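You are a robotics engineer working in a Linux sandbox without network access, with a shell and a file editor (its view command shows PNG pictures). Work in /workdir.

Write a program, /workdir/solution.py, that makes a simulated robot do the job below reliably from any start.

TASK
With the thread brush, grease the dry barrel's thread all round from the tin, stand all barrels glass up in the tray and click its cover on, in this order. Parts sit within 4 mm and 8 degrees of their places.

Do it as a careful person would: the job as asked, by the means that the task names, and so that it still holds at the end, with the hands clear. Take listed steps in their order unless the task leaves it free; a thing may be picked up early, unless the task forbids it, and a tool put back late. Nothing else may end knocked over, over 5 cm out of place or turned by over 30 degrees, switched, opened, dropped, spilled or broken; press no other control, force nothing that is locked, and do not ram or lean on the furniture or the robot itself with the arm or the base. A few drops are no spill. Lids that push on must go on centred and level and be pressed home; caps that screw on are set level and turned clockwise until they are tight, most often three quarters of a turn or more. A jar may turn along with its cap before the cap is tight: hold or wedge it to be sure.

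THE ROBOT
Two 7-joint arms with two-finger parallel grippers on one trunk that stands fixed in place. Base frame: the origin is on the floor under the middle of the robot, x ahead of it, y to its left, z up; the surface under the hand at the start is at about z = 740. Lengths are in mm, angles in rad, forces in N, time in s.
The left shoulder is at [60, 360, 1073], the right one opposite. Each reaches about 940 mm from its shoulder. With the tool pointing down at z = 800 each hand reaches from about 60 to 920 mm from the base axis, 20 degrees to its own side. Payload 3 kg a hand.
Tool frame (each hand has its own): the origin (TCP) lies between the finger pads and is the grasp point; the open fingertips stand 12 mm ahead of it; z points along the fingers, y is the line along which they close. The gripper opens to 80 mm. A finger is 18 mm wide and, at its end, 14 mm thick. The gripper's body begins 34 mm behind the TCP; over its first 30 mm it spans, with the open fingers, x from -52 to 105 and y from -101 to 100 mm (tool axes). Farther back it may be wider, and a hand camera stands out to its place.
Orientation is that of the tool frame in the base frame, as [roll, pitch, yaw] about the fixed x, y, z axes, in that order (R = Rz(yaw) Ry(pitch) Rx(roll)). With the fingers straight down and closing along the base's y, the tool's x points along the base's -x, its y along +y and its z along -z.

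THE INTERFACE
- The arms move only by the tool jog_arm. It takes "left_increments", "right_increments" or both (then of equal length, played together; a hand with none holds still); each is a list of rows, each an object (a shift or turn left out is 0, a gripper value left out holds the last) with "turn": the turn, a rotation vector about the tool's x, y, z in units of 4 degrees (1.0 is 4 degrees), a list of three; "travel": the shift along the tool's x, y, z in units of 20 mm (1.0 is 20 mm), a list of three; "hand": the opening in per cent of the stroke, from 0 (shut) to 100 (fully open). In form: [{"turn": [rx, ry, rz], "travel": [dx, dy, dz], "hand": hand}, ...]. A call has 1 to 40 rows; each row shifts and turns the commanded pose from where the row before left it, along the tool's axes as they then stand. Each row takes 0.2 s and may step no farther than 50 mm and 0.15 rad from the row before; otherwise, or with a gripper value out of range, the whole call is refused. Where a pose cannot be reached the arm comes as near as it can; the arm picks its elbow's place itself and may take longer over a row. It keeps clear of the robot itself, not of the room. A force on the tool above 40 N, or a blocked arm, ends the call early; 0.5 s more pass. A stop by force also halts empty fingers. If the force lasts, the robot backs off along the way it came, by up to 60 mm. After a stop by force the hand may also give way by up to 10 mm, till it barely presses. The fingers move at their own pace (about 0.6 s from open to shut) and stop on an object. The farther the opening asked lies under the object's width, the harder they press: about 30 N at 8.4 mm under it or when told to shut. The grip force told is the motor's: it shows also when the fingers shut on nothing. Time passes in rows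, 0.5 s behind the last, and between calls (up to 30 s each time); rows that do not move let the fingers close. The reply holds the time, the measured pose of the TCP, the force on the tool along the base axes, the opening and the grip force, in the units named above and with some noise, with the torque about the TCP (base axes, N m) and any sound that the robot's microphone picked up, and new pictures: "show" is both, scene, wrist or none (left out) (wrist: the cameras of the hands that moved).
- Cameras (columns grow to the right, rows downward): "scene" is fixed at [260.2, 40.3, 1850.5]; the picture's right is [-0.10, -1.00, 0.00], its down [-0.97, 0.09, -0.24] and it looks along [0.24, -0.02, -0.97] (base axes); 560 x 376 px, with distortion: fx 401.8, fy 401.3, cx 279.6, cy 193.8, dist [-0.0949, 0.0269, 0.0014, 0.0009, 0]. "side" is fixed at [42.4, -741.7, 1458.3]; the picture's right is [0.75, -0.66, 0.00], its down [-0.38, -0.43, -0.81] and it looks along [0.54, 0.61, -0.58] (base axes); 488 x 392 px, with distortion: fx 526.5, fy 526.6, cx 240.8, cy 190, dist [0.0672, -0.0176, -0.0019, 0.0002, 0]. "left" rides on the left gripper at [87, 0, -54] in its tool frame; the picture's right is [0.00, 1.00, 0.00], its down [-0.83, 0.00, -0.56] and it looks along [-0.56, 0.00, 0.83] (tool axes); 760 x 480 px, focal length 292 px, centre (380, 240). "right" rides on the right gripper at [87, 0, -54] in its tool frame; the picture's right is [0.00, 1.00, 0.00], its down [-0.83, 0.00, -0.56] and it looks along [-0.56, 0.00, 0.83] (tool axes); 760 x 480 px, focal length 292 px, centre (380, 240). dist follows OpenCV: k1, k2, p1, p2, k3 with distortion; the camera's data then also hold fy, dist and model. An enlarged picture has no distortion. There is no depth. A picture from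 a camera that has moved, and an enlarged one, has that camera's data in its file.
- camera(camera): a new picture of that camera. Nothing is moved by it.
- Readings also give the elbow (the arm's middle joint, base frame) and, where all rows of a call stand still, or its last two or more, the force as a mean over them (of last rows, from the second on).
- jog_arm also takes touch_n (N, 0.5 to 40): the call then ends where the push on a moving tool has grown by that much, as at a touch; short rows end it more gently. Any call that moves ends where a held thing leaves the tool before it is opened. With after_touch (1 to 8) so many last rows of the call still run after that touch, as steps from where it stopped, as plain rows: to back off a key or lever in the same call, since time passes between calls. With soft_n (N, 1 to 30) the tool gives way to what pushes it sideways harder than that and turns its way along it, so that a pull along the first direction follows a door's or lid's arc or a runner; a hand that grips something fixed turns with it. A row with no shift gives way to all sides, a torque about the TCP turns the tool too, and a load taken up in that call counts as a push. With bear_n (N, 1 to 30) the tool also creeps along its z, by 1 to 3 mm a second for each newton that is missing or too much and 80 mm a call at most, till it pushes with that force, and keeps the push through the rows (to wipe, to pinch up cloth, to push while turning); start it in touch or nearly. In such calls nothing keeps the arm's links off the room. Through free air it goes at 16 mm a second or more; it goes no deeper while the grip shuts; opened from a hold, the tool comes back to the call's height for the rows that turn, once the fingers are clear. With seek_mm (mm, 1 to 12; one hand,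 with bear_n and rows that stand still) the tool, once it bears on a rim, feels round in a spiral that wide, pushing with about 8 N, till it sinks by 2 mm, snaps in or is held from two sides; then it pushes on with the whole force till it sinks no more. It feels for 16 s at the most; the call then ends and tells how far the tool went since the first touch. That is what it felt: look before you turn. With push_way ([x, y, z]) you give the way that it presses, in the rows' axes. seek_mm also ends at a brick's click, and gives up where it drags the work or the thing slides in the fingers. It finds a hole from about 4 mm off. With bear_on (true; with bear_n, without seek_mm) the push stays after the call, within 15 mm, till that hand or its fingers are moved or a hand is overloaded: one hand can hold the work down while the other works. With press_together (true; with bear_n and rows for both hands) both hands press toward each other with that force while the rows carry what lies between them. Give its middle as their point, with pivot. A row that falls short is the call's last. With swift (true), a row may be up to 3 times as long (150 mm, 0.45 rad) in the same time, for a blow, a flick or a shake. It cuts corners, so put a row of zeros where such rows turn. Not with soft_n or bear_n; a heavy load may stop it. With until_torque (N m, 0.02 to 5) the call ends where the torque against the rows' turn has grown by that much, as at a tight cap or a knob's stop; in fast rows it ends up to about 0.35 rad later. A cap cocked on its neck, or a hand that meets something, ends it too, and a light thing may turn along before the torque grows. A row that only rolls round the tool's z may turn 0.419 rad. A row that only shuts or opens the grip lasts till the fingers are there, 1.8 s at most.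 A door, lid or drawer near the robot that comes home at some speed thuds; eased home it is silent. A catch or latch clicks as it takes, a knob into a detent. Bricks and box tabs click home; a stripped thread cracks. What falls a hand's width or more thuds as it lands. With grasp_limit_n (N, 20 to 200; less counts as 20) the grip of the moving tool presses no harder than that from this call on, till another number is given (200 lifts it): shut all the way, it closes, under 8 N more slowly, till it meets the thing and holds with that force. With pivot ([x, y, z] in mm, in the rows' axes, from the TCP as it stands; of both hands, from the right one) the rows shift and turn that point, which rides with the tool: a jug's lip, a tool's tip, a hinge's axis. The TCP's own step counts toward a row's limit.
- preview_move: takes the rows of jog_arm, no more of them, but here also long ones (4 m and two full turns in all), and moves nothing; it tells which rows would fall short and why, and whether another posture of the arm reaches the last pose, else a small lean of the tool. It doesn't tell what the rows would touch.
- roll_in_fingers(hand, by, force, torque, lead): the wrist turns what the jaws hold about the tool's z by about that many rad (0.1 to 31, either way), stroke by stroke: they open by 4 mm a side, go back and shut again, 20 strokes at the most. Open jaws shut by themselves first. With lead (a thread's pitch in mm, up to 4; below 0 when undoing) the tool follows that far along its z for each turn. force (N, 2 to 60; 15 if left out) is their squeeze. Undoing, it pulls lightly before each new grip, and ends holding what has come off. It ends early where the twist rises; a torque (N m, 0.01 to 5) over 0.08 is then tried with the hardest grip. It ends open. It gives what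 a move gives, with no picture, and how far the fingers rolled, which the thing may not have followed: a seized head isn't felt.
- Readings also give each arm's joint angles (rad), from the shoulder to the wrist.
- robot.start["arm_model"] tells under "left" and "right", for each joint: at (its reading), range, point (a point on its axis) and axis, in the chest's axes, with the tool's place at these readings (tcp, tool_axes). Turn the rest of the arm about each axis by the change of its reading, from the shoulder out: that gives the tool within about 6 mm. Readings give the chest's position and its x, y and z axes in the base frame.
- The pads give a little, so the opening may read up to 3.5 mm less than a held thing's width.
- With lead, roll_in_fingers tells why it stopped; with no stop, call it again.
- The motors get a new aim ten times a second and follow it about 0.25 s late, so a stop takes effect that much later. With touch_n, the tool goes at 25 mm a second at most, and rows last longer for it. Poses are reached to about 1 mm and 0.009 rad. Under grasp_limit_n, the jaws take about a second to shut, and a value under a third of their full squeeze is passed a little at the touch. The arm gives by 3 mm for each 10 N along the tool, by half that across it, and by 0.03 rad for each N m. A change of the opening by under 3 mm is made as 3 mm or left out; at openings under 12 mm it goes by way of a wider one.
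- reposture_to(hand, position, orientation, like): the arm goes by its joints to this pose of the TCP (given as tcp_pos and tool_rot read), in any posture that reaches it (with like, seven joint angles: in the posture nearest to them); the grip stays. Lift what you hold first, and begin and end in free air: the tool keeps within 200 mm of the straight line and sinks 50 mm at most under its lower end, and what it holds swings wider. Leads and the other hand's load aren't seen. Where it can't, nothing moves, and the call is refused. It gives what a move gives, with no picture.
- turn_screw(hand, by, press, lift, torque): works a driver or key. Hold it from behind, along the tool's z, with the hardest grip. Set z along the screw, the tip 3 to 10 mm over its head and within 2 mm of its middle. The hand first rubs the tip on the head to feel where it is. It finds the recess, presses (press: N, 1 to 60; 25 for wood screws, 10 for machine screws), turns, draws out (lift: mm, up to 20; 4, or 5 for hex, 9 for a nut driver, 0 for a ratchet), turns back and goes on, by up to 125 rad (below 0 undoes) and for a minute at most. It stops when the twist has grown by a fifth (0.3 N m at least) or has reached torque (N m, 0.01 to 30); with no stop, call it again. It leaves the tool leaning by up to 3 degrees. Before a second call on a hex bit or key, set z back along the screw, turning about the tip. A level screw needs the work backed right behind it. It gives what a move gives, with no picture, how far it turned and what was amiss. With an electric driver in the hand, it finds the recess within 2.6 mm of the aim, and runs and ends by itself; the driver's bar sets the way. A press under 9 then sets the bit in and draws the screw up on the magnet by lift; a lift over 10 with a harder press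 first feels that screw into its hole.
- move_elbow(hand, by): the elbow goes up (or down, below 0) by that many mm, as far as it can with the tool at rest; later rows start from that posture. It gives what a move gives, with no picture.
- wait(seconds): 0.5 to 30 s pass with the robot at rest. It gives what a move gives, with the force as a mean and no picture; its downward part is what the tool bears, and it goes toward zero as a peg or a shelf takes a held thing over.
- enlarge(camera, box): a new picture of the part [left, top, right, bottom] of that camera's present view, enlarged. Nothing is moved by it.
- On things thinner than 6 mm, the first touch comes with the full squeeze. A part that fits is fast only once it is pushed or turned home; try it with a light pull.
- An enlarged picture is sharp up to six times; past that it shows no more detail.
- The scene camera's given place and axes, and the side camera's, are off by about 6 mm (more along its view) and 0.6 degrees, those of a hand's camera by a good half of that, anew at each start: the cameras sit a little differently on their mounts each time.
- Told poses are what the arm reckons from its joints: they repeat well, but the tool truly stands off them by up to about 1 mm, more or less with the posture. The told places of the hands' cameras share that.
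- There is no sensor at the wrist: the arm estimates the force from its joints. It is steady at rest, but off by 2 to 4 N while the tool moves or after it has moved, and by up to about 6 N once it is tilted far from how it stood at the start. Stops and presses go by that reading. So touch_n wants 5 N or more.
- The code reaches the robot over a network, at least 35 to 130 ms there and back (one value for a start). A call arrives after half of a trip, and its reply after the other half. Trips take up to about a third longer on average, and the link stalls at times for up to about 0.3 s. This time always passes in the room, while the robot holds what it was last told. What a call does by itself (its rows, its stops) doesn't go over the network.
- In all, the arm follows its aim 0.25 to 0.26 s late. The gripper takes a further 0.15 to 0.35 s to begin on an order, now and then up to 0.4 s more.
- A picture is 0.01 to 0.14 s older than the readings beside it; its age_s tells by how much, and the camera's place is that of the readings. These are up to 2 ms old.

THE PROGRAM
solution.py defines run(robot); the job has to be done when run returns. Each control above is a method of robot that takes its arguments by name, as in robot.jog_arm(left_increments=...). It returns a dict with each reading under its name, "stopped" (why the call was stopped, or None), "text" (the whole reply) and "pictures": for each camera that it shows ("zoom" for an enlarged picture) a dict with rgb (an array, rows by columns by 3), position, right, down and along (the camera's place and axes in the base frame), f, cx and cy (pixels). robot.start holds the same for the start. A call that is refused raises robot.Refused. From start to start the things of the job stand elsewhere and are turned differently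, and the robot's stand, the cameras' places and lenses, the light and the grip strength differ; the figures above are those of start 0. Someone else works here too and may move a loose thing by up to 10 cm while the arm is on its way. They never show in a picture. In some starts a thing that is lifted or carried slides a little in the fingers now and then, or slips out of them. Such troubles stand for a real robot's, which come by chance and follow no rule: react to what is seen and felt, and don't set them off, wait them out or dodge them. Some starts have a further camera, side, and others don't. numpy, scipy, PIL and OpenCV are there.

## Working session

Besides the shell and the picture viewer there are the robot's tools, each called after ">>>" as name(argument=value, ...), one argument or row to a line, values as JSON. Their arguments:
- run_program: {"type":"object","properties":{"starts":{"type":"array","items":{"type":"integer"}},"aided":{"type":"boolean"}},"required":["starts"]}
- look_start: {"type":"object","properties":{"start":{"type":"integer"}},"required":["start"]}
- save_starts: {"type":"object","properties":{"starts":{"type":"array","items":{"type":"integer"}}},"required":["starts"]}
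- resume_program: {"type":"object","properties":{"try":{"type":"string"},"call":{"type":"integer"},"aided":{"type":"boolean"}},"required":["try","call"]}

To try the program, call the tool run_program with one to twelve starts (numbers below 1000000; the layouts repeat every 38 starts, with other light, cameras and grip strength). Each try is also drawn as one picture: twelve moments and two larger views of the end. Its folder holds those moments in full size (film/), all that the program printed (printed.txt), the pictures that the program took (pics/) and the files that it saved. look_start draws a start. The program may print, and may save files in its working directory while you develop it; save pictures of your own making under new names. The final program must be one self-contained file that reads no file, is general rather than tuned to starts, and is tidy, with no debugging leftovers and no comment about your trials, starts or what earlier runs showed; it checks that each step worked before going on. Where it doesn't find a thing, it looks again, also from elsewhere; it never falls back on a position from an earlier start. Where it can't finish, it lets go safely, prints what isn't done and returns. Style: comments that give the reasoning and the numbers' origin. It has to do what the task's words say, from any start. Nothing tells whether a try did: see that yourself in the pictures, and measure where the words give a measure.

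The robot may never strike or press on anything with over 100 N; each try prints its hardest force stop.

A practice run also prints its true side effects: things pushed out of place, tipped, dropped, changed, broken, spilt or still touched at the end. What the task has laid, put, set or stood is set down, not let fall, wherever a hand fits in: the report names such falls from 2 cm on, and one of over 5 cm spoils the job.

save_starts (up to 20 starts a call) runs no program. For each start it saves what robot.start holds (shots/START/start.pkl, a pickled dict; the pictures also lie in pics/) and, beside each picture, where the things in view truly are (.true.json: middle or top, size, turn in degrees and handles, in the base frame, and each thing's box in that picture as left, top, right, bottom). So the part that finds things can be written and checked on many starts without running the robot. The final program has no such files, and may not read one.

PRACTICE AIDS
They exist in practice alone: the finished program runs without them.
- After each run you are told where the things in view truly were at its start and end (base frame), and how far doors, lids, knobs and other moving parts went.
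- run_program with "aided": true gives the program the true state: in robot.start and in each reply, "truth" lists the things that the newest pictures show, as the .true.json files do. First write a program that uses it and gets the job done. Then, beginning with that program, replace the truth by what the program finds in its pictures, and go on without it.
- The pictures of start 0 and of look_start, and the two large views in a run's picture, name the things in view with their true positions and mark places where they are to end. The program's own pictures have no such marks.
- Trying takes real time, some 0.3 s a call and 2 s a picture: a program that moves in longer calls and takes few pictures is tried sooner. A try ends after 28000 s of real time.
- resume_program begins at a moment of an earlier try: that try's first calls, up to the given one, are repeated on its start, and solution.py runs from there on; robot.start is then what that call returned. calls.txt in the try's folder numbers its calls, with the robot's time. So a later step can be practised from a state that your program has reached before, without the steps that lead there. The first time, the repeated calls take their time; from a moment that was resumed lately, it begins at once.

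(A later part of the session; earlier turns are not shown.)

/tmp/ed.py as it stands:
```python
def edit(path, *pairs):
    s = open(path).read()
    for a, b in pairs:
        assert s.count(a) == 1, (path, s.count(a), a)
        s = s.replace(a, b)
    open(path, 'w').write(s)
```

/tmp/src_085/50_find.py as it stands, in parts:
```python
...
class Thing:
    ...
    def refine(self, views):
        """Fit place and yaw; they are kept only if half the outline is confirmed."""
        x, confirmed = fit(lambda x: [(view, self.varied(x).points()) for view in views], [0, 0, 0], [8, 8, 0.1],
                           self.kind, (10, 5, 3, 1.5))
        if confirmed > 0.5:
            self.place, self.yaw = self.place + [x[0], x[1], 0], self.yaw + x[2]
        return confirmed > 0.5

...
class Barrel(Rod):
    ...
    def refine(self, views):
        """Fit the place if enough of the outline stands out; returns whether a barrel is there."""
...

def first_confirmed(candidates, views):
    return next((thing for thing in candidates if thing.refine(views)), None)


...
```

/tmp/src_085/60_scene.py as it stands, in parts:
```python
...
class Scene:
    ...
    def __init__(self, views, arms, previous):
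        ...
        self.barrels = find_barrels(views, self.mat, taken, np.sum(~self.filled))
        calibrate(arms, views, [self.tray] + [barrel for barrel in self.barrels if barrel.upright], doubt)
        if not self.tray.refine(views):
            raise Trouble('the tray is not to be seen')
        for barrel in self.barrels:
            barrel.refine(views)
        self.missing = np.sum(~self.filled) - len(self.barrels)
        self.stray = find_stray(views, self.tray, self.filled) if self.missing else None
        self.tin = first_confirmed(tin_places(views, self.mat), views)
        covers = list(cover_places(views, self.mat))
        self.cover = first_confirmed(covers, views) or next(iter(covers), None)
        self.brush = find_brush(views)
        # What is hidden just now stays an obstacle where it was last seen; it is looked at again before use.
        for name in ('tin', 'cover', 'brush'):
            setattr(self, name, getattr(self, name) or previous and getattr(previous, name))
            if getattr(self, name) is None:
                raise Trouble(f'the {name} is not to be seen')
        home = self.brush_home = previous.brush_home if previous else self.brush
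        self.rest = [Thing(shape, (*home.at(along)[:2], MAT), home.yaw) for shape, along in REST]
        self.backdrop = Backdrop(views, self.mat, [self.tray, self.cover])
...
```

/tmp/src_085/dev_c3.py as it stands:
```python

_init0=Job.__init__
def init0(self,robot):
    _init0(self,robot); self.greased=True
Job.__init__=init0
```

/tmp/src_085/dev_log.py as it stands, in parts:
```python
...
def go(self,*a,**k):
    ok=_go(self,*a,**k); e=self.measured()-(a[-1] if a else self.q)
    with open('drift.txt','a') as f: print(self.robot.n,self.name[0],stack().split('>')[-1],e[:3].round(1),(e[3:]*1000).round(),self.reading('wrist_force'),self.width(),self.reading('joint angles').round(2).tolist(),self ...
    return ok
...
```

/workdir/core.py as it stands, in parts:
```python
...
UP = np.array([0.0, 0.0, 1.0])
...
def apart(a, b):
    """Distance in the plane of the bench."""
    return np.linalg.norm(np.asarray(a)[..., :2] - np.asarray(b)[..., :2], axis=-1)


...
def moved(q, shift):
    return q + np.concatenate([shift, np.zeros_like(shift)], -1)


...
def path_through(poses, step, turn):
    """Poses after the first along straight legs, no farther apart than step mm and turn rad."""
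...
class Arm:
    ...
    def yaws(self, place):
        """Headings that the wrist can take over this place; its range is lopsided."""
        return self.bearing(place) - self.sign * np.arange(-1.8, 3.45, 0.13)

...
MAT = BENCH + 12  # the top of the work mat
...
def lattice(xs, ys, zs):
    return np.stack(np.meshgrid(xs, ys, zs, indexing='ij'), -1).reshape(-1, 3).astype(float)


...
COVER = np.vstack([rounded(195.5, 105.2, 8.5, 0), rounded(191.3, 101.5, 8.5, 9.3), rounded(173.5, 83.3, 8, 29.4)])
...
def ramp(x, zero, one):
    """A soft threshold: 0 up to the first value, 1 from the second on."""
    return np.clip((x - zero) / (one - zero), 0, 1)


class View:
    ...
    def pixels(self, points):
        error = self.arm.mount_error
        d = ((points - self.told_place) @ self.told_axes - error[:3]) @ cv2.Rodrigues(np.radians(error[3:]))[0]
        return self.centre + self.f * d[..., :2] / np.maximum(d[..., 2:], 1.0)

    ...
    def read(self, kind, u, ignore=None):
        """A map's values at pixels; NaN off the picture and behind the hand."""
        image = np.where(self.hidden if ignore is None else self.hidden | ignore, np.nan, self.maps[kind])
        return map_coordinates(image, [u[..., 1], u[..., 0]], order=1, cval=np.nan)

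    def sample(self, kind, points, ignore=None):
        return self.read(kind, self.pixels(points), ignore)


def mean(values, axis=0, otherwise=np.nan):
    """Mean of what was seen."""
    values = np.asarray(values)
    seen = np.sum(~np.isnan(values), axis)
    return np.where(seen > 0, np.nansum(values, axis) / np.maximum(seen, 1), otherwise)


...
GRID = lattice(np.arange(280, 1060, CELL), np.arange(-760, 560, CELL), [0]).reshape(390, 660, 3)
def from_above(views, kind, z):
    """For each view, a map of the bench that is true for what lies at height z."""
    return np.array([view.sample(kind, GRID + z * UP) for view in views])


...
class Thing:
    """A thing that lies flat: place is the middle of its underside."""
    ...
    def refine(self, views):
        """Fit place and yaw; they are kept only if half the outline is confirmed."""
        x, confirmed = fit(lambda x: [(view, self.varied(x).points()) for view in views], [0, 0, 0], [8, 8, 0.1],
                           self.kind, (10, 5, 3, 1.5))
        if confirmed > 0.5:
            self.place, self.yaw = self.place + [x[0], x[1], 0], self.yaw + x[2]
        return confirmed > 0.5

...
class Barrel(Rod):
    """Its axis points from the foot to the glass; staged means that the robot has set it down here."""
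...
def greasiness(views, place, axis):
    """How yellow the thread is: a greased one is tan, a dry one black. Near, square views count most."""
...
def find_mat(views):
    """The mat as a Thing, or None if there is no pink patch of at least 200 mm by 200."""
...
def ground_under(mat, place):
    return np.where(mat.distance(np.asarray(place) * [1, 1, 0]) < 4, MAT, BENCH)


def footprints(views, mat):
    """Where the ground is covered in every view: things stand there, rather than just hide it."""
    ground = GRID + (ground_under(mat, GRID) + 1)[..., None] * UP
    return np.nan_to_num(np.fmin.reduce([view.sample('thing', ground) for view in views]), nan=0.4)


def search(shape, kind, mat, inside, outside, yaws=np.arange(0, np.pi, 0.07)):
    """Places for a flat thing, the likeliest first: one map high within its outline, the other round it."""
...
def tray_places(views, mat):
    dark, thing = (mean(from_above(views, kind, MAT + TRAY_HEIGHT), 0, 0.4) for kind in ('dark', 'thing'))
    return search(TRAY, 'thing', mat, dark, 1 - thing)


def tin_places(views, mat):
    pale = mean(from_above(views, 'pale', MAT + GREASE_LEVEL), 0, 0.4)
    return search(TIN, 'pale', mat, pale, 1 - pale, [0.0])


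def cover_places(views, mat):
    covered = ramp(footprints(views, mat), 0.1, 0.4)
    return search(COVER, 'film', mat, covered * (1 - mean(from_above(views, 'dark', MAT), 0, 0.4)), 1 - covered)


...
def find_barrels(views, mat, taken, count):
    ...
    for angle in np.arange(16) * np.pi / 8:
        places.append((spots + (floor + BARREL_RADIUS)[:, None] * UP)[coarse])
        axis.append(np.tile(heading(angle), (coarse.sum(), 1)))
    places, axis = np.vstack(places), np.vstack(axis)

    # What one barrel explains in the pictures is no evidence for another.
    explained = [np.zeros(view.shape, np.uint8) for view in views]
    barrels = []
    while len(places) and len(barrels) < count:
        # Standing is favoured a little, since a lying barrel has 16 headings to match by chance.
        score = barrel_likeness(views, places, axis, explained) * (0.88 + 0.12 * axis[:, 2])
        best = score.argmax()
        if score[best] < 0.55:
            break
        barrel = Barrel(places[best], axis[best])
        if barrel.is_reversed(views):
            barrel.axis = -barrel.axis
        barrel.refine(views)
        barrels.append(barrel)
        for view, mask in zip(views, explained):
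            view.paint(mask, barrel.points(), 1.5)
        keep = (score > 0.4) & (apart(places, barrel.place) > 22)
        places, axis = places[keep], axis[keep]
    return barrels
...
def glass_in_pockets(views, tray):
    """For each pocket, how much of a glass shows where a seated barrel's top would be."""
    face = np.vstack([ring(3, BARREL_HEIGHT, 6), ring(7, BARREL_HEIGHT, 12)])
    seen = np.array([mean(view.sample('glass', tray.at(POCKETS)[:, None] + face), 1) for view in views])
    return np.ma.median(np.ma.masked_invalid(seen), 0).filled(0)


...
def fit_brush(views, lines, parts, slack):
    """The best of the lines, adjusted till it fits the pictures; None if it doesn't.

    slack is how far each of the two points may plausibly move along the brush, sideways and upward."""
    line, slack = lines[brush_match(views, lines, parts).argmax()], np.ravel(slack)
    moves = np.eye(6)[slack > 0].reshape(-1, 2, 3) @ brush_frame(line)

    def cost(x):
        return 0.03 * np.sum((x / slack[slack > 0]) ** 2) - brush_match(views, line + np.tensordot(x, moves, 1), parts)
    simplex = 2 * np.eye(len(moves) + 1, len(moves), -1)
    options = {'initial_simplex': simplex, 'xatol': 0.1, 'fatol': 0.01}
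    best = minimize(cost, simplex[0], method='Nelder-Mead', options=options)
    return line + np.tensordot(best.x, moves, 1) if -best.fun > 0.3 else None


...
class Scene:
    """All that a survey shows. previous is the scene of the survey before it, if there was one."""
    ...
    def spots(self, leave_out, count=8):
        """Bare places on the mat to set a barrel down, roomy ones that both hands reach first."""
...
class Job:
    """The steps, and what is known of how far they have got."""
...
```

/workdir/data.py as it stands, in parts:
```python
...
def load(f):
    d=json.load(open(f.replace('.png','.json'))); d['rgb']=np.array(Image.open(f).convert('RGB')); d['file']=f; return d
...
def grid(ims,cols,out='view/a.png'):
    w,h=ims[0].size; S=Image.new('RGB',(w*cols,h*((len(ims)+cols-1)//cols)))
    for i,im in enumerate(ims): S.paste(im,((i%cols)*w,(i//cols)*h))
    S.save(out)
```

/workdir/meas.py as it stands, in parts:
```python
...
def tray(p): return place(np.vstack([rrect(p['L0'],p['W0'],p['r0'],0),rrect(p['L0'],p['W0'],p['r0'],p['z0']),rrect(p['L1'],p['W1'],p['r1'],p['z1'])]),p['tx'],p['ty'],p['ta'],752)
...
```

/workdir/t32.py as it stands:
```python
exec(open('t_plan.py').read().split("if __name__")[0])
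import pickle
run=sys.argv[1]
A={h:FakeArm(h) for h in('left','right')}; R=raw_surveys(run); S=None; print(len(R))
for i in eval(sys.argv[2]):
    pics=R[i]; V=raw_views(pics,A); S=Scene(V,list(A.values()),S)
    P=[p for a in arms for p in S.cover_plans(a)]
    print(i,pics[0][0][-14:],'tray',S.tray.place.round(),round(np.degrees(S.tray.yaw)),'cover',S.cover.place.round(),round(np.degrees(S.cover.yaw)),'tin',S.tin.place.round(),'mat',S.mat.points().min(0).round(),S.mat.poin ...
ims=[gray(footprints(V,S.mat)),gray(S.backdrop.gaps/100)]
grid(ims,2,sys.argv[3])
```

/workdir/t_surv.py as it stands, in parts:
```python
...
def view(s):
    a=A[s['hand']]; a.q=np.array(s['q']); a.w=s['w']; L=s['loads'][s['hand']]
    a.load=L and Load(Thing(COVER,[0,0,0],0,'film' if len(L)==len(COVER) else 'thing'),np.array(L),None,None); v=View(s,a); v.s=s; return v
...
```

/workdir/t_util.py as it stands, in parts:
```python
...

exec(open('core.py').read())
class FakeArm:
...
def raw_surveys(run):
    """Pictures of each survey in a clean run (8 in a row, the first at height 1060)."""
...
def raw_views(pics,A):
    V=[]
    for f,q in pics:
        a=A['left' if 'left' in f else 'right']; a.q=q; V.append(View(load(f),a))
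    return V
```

```bash
cd /workdir && sed -i 's/S.cover.place+30\*UP/S.cover.place[None]+30*UP/; s/S.tray.place+50\*UP/S.tray.place[None]+50*UP/' t32.py; (python3 t32.py runs/085_start236 "[0,1,2,3]" view/a.png > /tmp/a.txt 2>&1 & python3 t32.py runs/085_start241 "[0,6,7,8]" view/b.png > /tmp/b.txt 2>&1; wait); cut -c1-250 /tmp/a.txt /tmp/b.txt
```

```text
15
0 s/009_left.png tray [658.  -2. 752.] 84 cover [ 984. -372.  740.] 84 tin [547. -71. 752.] mat [ 405. -179.  752.] [759. 361. 752.] 0 [] backdrop [238.] [151.]
1 s/322_left.png tray [658.  -2. 752.] 84 cover [ 984. -376.  740.] 84 tin [547. -71. 752.] mat [ 405. -179.  752.] [759. 361. 752.] 0 [] backdrop [242.] [152.]
2 s/343_left.png tray [658.  -2. 752.] 84 cover [ 984. -376.  740.] 84 tin [547. -71. 752.] mat [ 405. -179.  752.] [759. 361. 752.] 0 [] backdrop [243.] [151.]
3 s/364_left.png tray [658.  -2. 752.] 84 cover [ 984. -376.  740.] 84 tin [547. -71. 752.] mat [ 405. -179.  752.] [759. 361. 752.] 0 [] backdrop [242.] [152.]
20
0 s/009_left.png tray [561. -85. 752.] 89 cover [ 928. -496.  740.] 84 tin [ 483. -250.  752.] mat [ 355. -279.  752.] [711. 261. 752.] 0 [] backdrop [97.] [211.]
6 s/596_left.png tray [561. -85. 752.] 89 cover [ 932. -472.  740.] 84 tin [ 483. -249.  752.] mat [ 355. -279.  752.] [711. 259. 752.] 0 [] backdrop [94.] [210.]
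7 s/662_left.png tray [561. -84. 752.] 89 cover [ 932. -472.  740.] 84 tin [ 483. -249.  752.] mat [ 357. -279.  752.] [711. 259. 752.] 0 [] backdrop [95.] [211.]
8 s/682_left.png tray [561. -84. 752.] 88 cover [ 928. -496.  740.] 80 tin [ 483. -249.  752.] mat [ 357. -279.  752.] [711. 261. 752.] 0 [] backdrop [103.] [211.]
```

View /workdir/view/a.png

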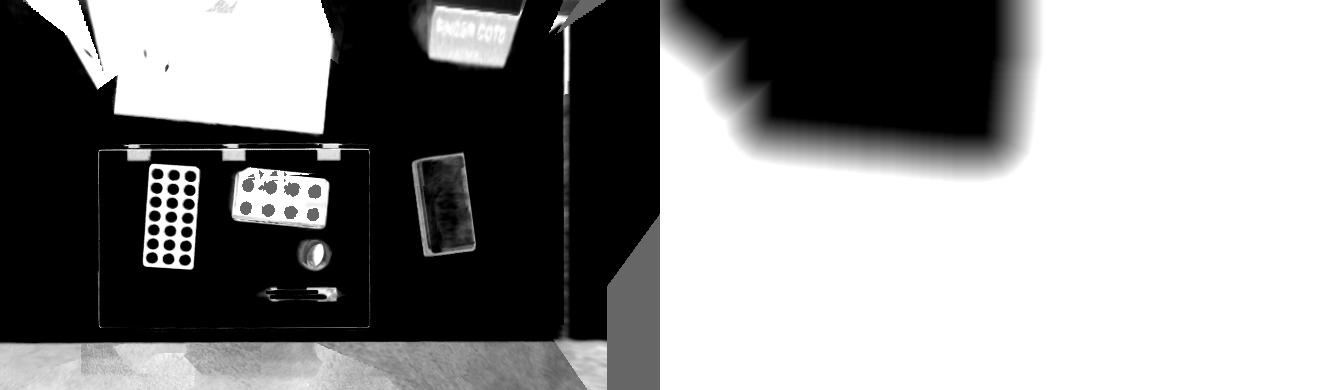

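```bash
cd /workdir && cat > t33.py <<'EOF'
exec(open('t_util.py').read())
import sys
ims=[]
for run,c in (('runs/085_start236',(647,-329)),('runs/085_start241',(563,-421)),('runs/085_start238',(664,-353))):
    A={h:FakeArm(h) for h in('left','right')}; pics=raw_surveys(run)[0]; V=raw_views(pics,A)
    G=lattice(c[0]+np.arange(-125,125,1.25),c[1]+np.arange(-125,125,1.25),[760]).reshape(200,200,3)[::-1,::-1]
    rows=[[],[],[]]
    for v,(f,q) in zip(V,pics):
        rgb=load(f)['rgb']; u=v.pixels(G).astype(np.float32)
        rows[0].append(Image.fromarray(cv2.remap(rgb,u[...,0],u[...,1],cv2.INTER_LINEAR)).resize((150,150)))
        for k,kind in ((1,'thing'),(2,'film')): rows[k].append(Image.fromarray((np.nan_to_num(v.sample(kind,G),nan=.5)*255).astype(np.uint8)).convert('RGB').resize((150,150)))
    ims+=sum(rows,[])
grid(ims,8)
EOF
python3 t33.py
```

```text
(no output)
```

View /workdir/view/a.png

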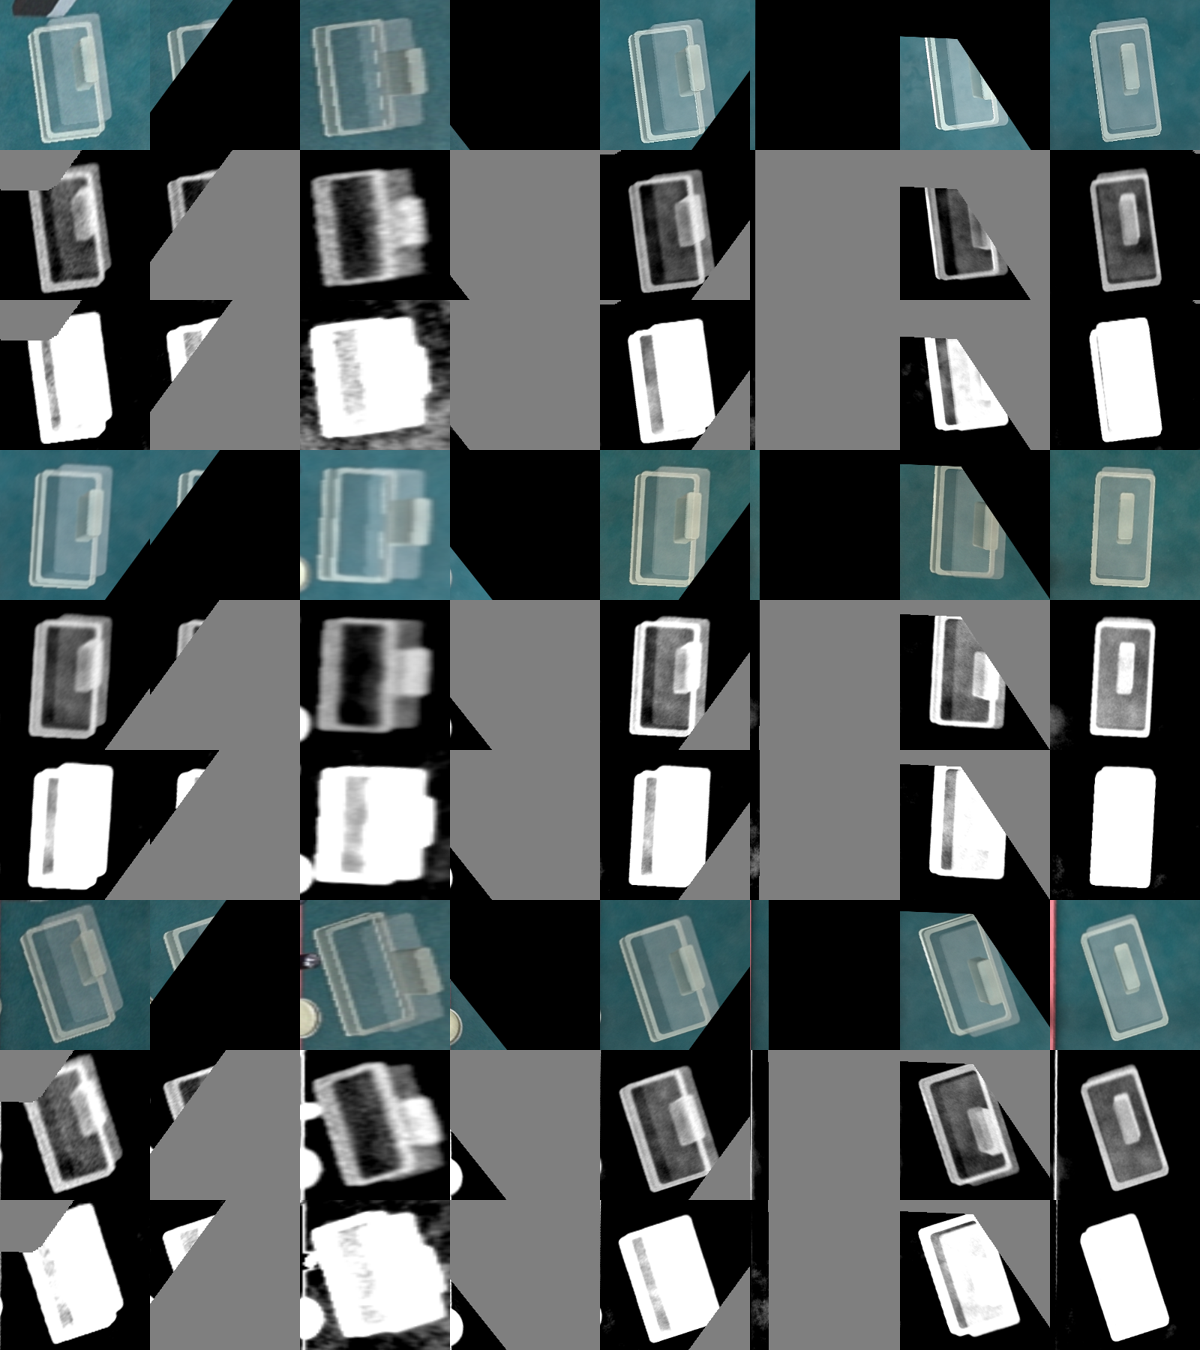

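```bash
cd /workdir; cat lay.py | head -20; cat > t34.py <<'EOF'
# rough cover search on first surveys: score of the true cover against the best false candidate
exec(open('t_util.py').read().replace("exec(open('core.py').read())","exec(open('core.py').read().replace('yield Thing(shape, spots[i, j] + UP * ground_under(mat, spots[i, j]), yaws[k], kind)','t = Thing(shape, spots[i, j] + UP * ground_under(mat, spots[i, j]), yaws[k], kind); t.score = scores[k, i, j]; yield t'))"))
import sys
from lay import things as TH
for run in sys.argv[1:]:
    R=raw_surveys(run)
    if not R: continue
    s=int(run.split('start')[1]); true=[t for t in TH(s%38) if 'cover' in t['name']][0]['centre']
    A={h:FakeArm(h) for h in('left','right')}; V=raw_views(R[0],A); mat=find_mat(V)
    if mat is None: continue
    ground=GRID+(ground_under(mat,GRID)+1)[...,None]*UP
    th=np.array([v.sample('thing',ground) for v in V]); fi=np.array([v.sample('film',ground) for v in V]); pale=mean([v.sample('pale',ground) for v in V],0,.4)
    dark=mean(from_above(V,'dark',MAT),0,.4)
    def low(x): return ramp(np.nan_to_num(np.fmin.reduce(x),nan=.4),.1,.4)
    out=[]
    old=low(th); new=low(np.maximum(th,fi))
    for ins,outs in ((old*(1-dark),1-old),(new*(1-dark),1-new),(new*(1-dark)*(1-pale),1-new)):
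        C=list(search(COVER,'film',mat,ins,outs))
        out.append((max([c.score for c in C if apart(c.place,true)<25]+[0]),max([c.score for c in C if apart(c.place,true)>70]+[0])))
    print(run[5:],*np.round(out,2).ravel(),flush=True)
EOF
time (ls -d runs/085_* runs/081_* runs/079_* runs/072_* runs/063_* runs/062_* runs/052_* runs/046_* runs/031_* | xargs -P 2 -n 6 env OMP_NUM_THREADS=1 OPENBLAS_NUM_THREADS=1 python3 t34.py > /tmp/cov.txt); python3 - <<'EOF'
import numpy as np
np.set_printoptions(precision=2,suppress=True)
L=[l.split() for l in open('/tmp/cov.txt')]; X=np.array([l[1:] for l in L],float); print(len(L))
for k in range(3):
    t,f=X[:,2*k],X[:,2*k+1]; o=np.argsort(t-f)[:6]
    print(k,'true pct',np.percentile(t,[0,5,25,50]),'false pct',np.percentile(f,[50,75,95,100]),[(L[i][0][4:],t[i].item(),f[i].item()) for i in o])
EOF
```

```text
import json,glob,pickle,sys
def things(s):
    out={}
    for c in ['scene','side','left','right']:
        try: d=json.load(open(f'shots/{s}/pics/000_{c}.true.json'))
        except: continue
        for t in d['things']:
            out[(t['name'],tuple(t['centre']))]=t
    return list(out.values())
if __name__=='__main__':
  for s in range(38):
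    d=pickle.load(open(f'shots/{s}/start.pkl','rb'))
    print('---',s,d['left_tcp_pos'],d['right_tcp_pos'],d['chest position'],list(d['pictures']),d['pictures']['scene']['position'])
    th=things(s)
    fb=[tuple(int(x) for x in t['centre'][:2]) for t in th if t['name']=='finished barrel']
    for t in sorted(th,key=lambda t:t['name']):
        if t['name']!='finished barrel': print('   ',t['name'],[int(x) for x in t['centre']],[int(x) for x in t['size']],t['yaw'],t['tilt'],t['foot_top_z'],{k:v for k,v in t.items() if k not in('name','centre','size','yaw','tilt','foot_top_z','box')} or '')
    print('    fb',len(fb),fb,set((tuple(t['size']),t['tilt'],tuple(t['foot_top_z'])) for t in th if t['name']=='finished barrel'))
85
0 true pct [0.   0.   0.56 0.65] false pct [0.52 0.71 0.79 0.82] [('start241', 0.0, 0.75), ('start231', 0.0, 0.75), ('start222', 0.0, 0.71), ('start236', 0.0, 0.68), ('start1034', 0.0, 0.57), ('start238', 0.0, 0.5)]
1 true pct [0.72 0.82 0.87 0.91] false pct [0.52 0.71 0.79 0.81] [('start223', 0.83, 0.76), ('start109', 0.75, 0.67), ('start239', 0.86, 0.78), ('start112', 0.91, 0.81), ('start83', 0.87, 0.76), ('start89', 0.94, 0.81)]
2 true pct [0.56 0.58 0.64 0.7 ] false pct [0.35 0.37 0.41 0.43] [('start113', 0.63, 0.43), ('start113', 0.56, 0.35), ('start87', 0.56, 0.35), ('start103', 0.57, 0.35), ('start103', 0.57, 0.35), ('start239', 0.58, 0.36)]
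real	1m28.794s
user	2m47.769s
sys	0m3.853s
```

```bash
cd /workdir && python3 - <<'EOF'
exec(open('/tmp/ed.py').read())
edit('src/50_find.py',
('''def footprints(views, mat):
    """Where the ground is covered in every view: things stand there, rather than just hide it."""
    ground = GRID + (ground_under(mat, GRID) + 1)[..., None] * UP
    return np.nan_to_num(np.fmin.reduce([view.sample('thing', ground) for view in views]), nan=0.4)
''','''def footprints(views, mat, kinds=('thing',)):
    """Where the ground is covered in every view: things stand there, rather than just hide it."""
    ground = GRID + (ground_under(mat, GRID) + 1)[..., None] * UP
    seen = np.max([[view.sample(kind, ground) for view in views] for kind in kinds], 0)
    return np.nan_to_num(np.fmin.reduce(seen), nan=0.4)
'''),
('''    covered = ramp(footprints(views, mat), 0.1, 0.4)
    return search(COVER, 'film', mat, covered * (1 - mean(from_above(views, 'dark', MAT), 0, 0.4)), 1 - covered)
''','''    """The clear cover veils the ground, but is neither black like the tray nor white like a carton."""
    covered = ramp(footprints(views, mat, ('thing', 'film')), 0.1, 0.4)
    dark, pale = (mean(from_above(views, kind, MAT), 0, 0.4) for kind in ('dark', 'pale'))
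    return search(COVER, 'film', mat, covered * (1 - dark) * (1 - 0.8 * pale), 1 - covered)
'''))
EOF
./mk.sh; cat > t35.py <<'EOF'
# margins of every finder on stored surveys
src=open('core.py').read()
for a,b in [('yield Thing(shape, spots[i, j] + UP * ground_under(mat, spots[i, j]), yaws[k], kind)','t = Thing(shape, spots[i, j] + UP * ground_under(mat, spots[i, j]), yaws[k], kind); t.score = scores[k, i, j]; yield t'),
 ("        if confirmed > 0.5:\n            self.place","        self.conf = confirmed\n        if confirmed > 0.5:\n            self.place"),
 ("        if score[best] < 0.55:","        LOG.setdefault('barrel', []).append(score[best])\n        if score[best] < 0.55:"),
 ("    while len(places) and len(barrels) < count:","    while len(places) and len(barrels) < count + 1:"),
 ("        barrel = Barrel(places[best], axis[best])\n","        if len(barrels) == count: break\n        barrel = Barrel(places[best], axis[best])\n"),
 ("    return line + np.tensordot(best.x, moves, 1) if","    LOG['brush'] = -best.fun\n    return line + np.tensordot(best.x, moves, 1) if")]:
    assert src.count(a)==1,a; src=src.replace(a,b)
LOG={}
exec(open('t_util.py').read().replace("exec(open('core.py').read())","exec(src)"))
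import sys
from lay import things as TH
for run in sys.argv[1:]:
    R=raw_surveys(run)
    if not R: continue
    s=int(run.split('start')[1]); true=[t for t in TH(s%38) if 'cover' in t['name']][0]['centre']
    A={h:FakeArm(h) for h in('left','right')}; V=raw_views(R[0],A); LOG.clear()
    try: S=Scene(V,list(A.values()),None)
    except Trouble as e: print(json.dumps(dict(run=run[5:],fail=str(e)))); continue
    def other(C,t): return max([c.score for c in C if apart(c.place,t.place)>70]+[0])
    g=sorted(greasiness(V,b.place,b.axis) for b in S.barrels); B=LOG['barrel']+[0]
    print(json.dumps(dict(run=run[5:],tray=S.tray.score,tray2=other(tray_places(V,S.mat),S.tray),trayconf=S.tray.conf,tin=S.tin.score,tin2=other(tin_places(V,S.mat),S.tin),tinconf=S.tin.conf,
      cover=S.cover.score,cover2=other(cover_places(V,S.mat),S.cover),coverconf=S.cover.conf,covererr=apart(S.cover.place,true),brush=LOG['brush'],n=len(S.barrels),barrel8=min(B[:8]),barrel9=B[8] if len(B)>8 else 0,dry=g[0],wet=g[1],glass=glass_in_pockets(V,S.tray).max()),default=float),flush=True)
EOF
cat > t36.py <<'EOF'
import json,numpy as np
R=[json.loads(l) for l in open('/tmp/marg.txt')]; print(len(R),[r for r in R if 'fail' in r]); R=[r for r in R if 'fail' not in r]
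for k in list(R[0])[1:]:
    X=sorted((round(r[k],2),r['run'].replace('start','')) for r in R); print(k.ljust(10),'med',X[len(X)//2][0],'low',X[:3],'high',X[-3:])
EOF
time (ls -d runs/085_* runs/081_* runs/079_* runs/072_* runs/063_* runs/062_* runs/052_* runs/046_* runs/031_* | xargs -P 2 -n 6 env OMP_NUM_THREADS=1 OPENBLAS_NUM_THREADS=1 python3 t35.py > /tmp/marg.txt); python3 t36.py
```

```text
Still running in the background as job /tmp/bash_jobs.1000/8490e210dddc (pid 17290).
```

```bash
cd /workdir; cat /tmp/bash_jobs.1000/8490e210dddc/stdout; tail -5 /tmp/bash_jobs.1000/8490e210dddc/stderr
```

```text
85 []
tray       med 0.74 low [(0.63, '079_215'), (0.64, '072_209'), (0.65, '046_95')] high [(0.82, '079_212'), (0.83, '079_210'), (0.85, '072_205')]
tray2      med 0.42 low [(0.37, '081_229'), (0.38, '072_209'), (0.39, '031_42')] high [(0.45, '085_240'), (0.45, '085_242'), (0.46, '052_113')]
trayconf   med 0.95 low [(0.82, '072_204'), (0.84, '031_90'), (0.85, '085_242')] high [(0.98, '072_207'), (0.98, '081_224'), (0.98, '085_239')]
tin        med 0.92 low [(0.87, '079_211'), (0.88, '031_42'), (0.88, '081_232')] high [(0.95, '085_236'), (0.95, '085_238'), (0.95, '085_240')]
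tin2       med 0.63 low [(0.52, '031_91'), (0.53, '072_205'), (0.53, '085_243')] high [(0.66, '081_231'), (0.66, '085_241'), (0.67, '081_223')]
tinconf    med 0.79 low [(0.6, '052_106'), (0.65, '081_225'), (0.66, '079_210')] high [(0.92, '031_90'), (0.92, '085_240'), (0.95, '085_236')]
cover      med 0.77 low [(0.6, '079_210'), (0.62, '052_113'), (0.64, '081_223')] high [(0.8, '085_236'), (0.84, '085_242'), (0.85, '085_245')]
cover2     med 0.37 low [(0, '031_93'), (0, '031_96'), (0, '052_102')] high [(0.45, '046_99'), (0.45, '081_232'), (0.5, '046_84')]
coverconf  med 0.9 low [(0.56, '031_82'), (0.69, '052_112'), (0.71, '079_214')] high [(0.96, '079_213'), (0.97, '031_76'), (0.97, '052_110')]
covererr   med 1.36 low [(0.1, '081_224'), (0.26, '079_216'), (0.29, '072_205')] high [(3.11, '085_237'), (3.26, '081_225'), (4.15, '052_109')]
brush      med 0.64 low [(0.54, '031_92'), (0.56, '031_98'), (0.56, '046_95')] high [(0.69, '081_228'), (0.69, '085_239'), (0.7, '085_235')]
n          med 8 low [(8, '031_105'), (8, '031_111'), (8, '031_42')] high [(8, '085_243'), (8, '085_244'), (8, '085_245')]
barrel8    med 0.83 low [(0.64, '085_242'), (0.65, '079_213'), (0.73, '072_208')] high [(0.89, '085_238'), (0.9, '079_218'), (0.9, '085_236')]
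barrel9    med 0 low [(0, '031_105'), (0, '031_111'), (0, '031_42')] high [(0.43, '081_227'), (0.44, '052_110'), (0.46, '063_1034')]
dry        med 0.0 low [(0.0, '031_105'), (0.0, '031_111'), (0.0, '031_42')] high [(0.02, '052_113'), (0.02, '062_113'), (0.02, '081_227')]
wet        med 0.9 low [(0.3, '052_108'), (0.74, '079_221'), (0.75, '079_216')] high [(0.95, '079_217'), (0.95, '085_238'), (0.96, '072_201')]
glass      med 0.1 low [(0.05, '085_241'), (0.06, '031_90'), (0.06, '031_91')] high [(0.17, '079_217'), (0.19, '031_98'), (0.2, '079_215')]

real	11m40.677s
user	22m40.227s
sys	0m6.876s
```

```bash
cd /workdir && grep -H "close_tray.*left the tool" runs/*/out.txt | cut -c1-170; echo; grep -h "left the tool" runs/*/out.txt | grep "#" | awk '{print $3}' | sort | uniq -c | sort -rn | head -20; ls runs | wc -l; grep -l "heard: snap" runs/*/out.txt | wc -l; cat src/dev_cov.py src/dev_cov2.py; sed -n '270,296p' runs/085_start235/calls.txt | tr '\n' ';'
```

```text
      9 grease>load_brush>measure_brush>roll_to
      8 seat_next>deliver>travel
      8 grease>coat_is_whole>roll_to
      7 grease>measure_brush>roll_to
      5 grease>travel
      5 grease>stroke>roll_to
      4 seat_next>take_barrel>take
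      4 clear_hands>put_back>lower>lower
      3 grease>stroke>stroke>roll_to
      2 grease>take_dry_barrel>take_barrel>take
      2 grease>take_brush>take
      2 grease>load_brush>dip>travel
      1 survey>lift_off_tray>put_back>travel
      1 grease>thin_rows>roll_to>roll_to
      1 grease>stroke>stroke
      1 grease>park>travel
      1 grease>load_brush>measure_brush>travel
      1 grease>dip>travel
      1 clear_hands>put_back>travel
181
53

class S_: pass
def run(robot):
    job=Job(robot); arm=job.right; put=arm.q.copy(); put[:3]=[764.9,-158.0,811.6]
    arm.load=Load(Thing(COVER,[0,0,0],0,'film'),COVER,put,21.5)
    job.take_cover=lambda: Plan(0,arm,None,put,None)
    job.check_tray=lambda *a: None
    job.travel=lambda *a,**k: None
    job.close_tray()
    print(job.closed)

_lay=Job.lay_cover_on
OFF=[np.array(OFFSET)]
def lay(self,arm,put):
    if OFF: put[:2]+=OFF.pop()
    return _lay(self,arm,put)
Job.lay_cover_on=lay
270 537.2 s jog_arm;271 537.3 s camera;272 541.0 s jog_arm;273 541.2 s camera;274 547.9 s jog_arm;275 548.1 s camera;276 552.0 s jog_arm;277 552.1 s camera;278 555.8 s jog_arm;279 556.0 s camera;280 556.5 s preview_move;281 561.3 s jog_arm;282 561.4 s camera;283 564.7 s jog_arm;284 566.8 s jog_arm;285 568.6 s jog_arm;286 573.3 s jog_arm;287 573.4 s camera;288 575.3 s jog_arm;289 578.0 s jog_arm;290 580.8 s jog_arm;291 581.8 s jog_arm;292 583.8 s jog_arm;293 585.1 s jog_arm;294 589.0 s jog_arm;295 590.4 s jog_arm;296 591.8 s reposture_to;
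```

```bash
cd /workdir && python3 - <<'EOF'
exec(open('/tmp/ed.py').read())
edit('src/50_find.py',
('''def first_confirmed(candidates, views):
    return next((thing for thing in candidates if thing.refine(views)), None)
''','''def likeliest(candidates, views):
    """The first candidate whose outline is confirmed, else the first as roughly found, else None."""
    candidates = list(candidates)
    return next((thing for thing in candidates if thing.refine(views)), next(iter(candidates), None))
'''))
edit('src/60_scene.py',
('''        self.tin = first_confirmed(tin_places(views, self.mat), views)
        covers = list(cover_places(views, self.mat))
        self.cover = first_confirmed(covers, views) or next(iter(covers), None)
''','''        self.tin = likeliest(tin_places(views, self.mat), views)
        self.cover = likeliest(cover_places(views, self.mat), views)
'''))
EOF
cat > src/dev_cd.py <<'EOF'

# practice only: let the cover go part way to the tray, once
_lay = Job.lay_cover_on
DROPS = FRACTIONS
def lay(self, arm, put):
    if DROPS:
        f = DROPS.pop(0); go = arm.go
        def drop(*poses, **k):
            del arm.go
            path = path_through([arm.q, *poses], k.get('step', 40), k.get('turn', .14))
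            n = next(i for i, p in enumerate(path) if apart(p, put) < (1 - f) * apart(arm.q, put))
            arm.go(*path[:n + 1], step=50, turn=.15); arm.go(opening=34, rest=3); arm.go(opening=0, rest=4)
            arm.q = moved(arm.q, 0 * UP)
            T = [t for t in self.robot.r.camera(camera='scene')['truth'] + self.robot.r.camera(camera=arm.name)['truth'] if 'cover' in t['name']]
            print('DROPPED at', arm.q.round(1), T[:1])
            arm.go(*path[n + 1:n + 2], step=50, turn=.15)
            arm.reply['stopped'] = 'the held thing left the tool'
            return False
        arm.go = drop
    return _lay(self, arm, put)
Job.lay_cover_on = lay
PATIENCE = 3
EOF
cat > cd.sh <<'EOF'
cd /workdir; cat src/dev_log.py src/dev_c3.py src/dev_cd.py | sed "s/FRACTIONS/$1/" > src/dev_tmp.py && ./mk.sh dev_tmp.py
EOF
sh cd.sh "[0.4]"; sed -n '255,269p' runs/085_start235/calls.txt | tr '\n' ';'
```

```text
255 508.7 s camera;256 509.6 s jog_arm;257 512.9 s jog_arm;258 514.9 s jog_arm;259 516.6 s jog_arm;260 518.8 s jog_arm;261 519.0 s camera;262 520.0 s jog_arm;263 521.9 s jog_arm;264 524.7 s jog_arm;265 526.5 s jog_arm;266 528.0 s jog_arm;267 528.5 s preview_move;268 533.1 s jog_arm;269 533.3 s camera;
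```

```bash
cd /workdir && cat cd.sh && cat src/dev_cd.py && ls src && wc -l src/*.py && cat mk.sh
```

```text
cd /workdir; cat src/dev_log.py src/dev_c3.py src/dev_cd.py | sed "s/FRACTIONS/$1/" > src/dev_tmp.py && ./mk.sh dev_tmp.py

# practice only: let the cover go part way to the tray, once
_lay = Job.lay_cover_on
DROPS = FRACTIONS
def lay(self, arm, put):
    if DROPS:
        f = DROPS.pop(0); go = arm.go
        def drop(*poses, **k):
            del arm.go
            path = path_through([arm.q, *poses], k.get('step', 40), k.get('turn', .14))
            n = next(i for i, p in enumerate(path) if apart(p, put) < (1 - f) * apart(arm.q, put))
            arm.go(*path[:n + 1], step=50, turn=.15); arm.go(opening=34, rest=3); arm.go(opening=0, rest=4)
            arm.q = moved(arm.q, 0 * UP)
            T = [t for t in self.robot.r.camera(camera='scene')['truth'] + self.robot.r.camera(camera=arm.name)['truth'] if 'cover' in t['name']]
            print('DROPPED at', arm.q.round(1), T[:1])
            arm.go(*path[n + 1:n + 2], step=50, turn=.15)
            arm.reply['stopped'] = 'the held thing left the tool'
            return False
        arm.go = drop
    return _lay(self, arm, put)
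Job.lay_cover_on = lay
PATIENCE = 3
10_head.py
20_arm.py
30_shapes.py
40_view.py
50_find.py
60_scene.py
70_job.py
dev_b.py
dev_c1.py
dev_c2.py
dev_c3.py
dev_cd.py
dev_collect.py
dev_cov.py
dev_cov2.py
dev_drop.py
dev_drop2.py
dev_e.py
dev_g.py
dev_k.py
dev_log.py
dev_s.py
dev_s2.py
dev_sv.py
dev_t.py
dev_tmp.py
dev_u.py
dev_w.py
    48 src/10_head.py
   198 src/20_arm.py
    82 src/30_shapes.py
   103 src/40_view.py
   512 src/50_find.py
   254 src/60_scene.py
   562 src/70_job.py
    14 src/dev_b.py
    28 src/dev_c1.py
    18 src/dev_c2.py
     5 src/dev_c3.py
    22 src/dev_cd.py
    44 src/dev_collect.py
    10 src/dev_cov.py
     7 src/dev_cov2.py
    33 src/dev_drop.py
    16 src/dev_drop2.py
    21 src/dev_e.py
    17 src/dev_g.py
    24 src/dev_k.py
    59 src/dev_log.py
    18 src/dev_s.py
     9 src/dev_s2.py
     9 src/dev_sv.py
    36 src/dev_t.py
    86 src/dev_tmp.py
     9 src/dev_u.py
     5 src/dev_w.py
  2249 total
#!/bin/bash
# usage: mk.sh [dev file]  -> builds solution.py
cd /workdir
python3 -c "
import glob
open('core.py','w').write('\n\n\n'.join(open(f).read().strip() for f in sorted(glob.glob('src/[0-9]*.py')))+'\n')"
if [ -n "$1" ]; then cat core.py src/$1 > solution.py; else cp core.py solution.py; fi
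python3 -m py_compile solution.py
```

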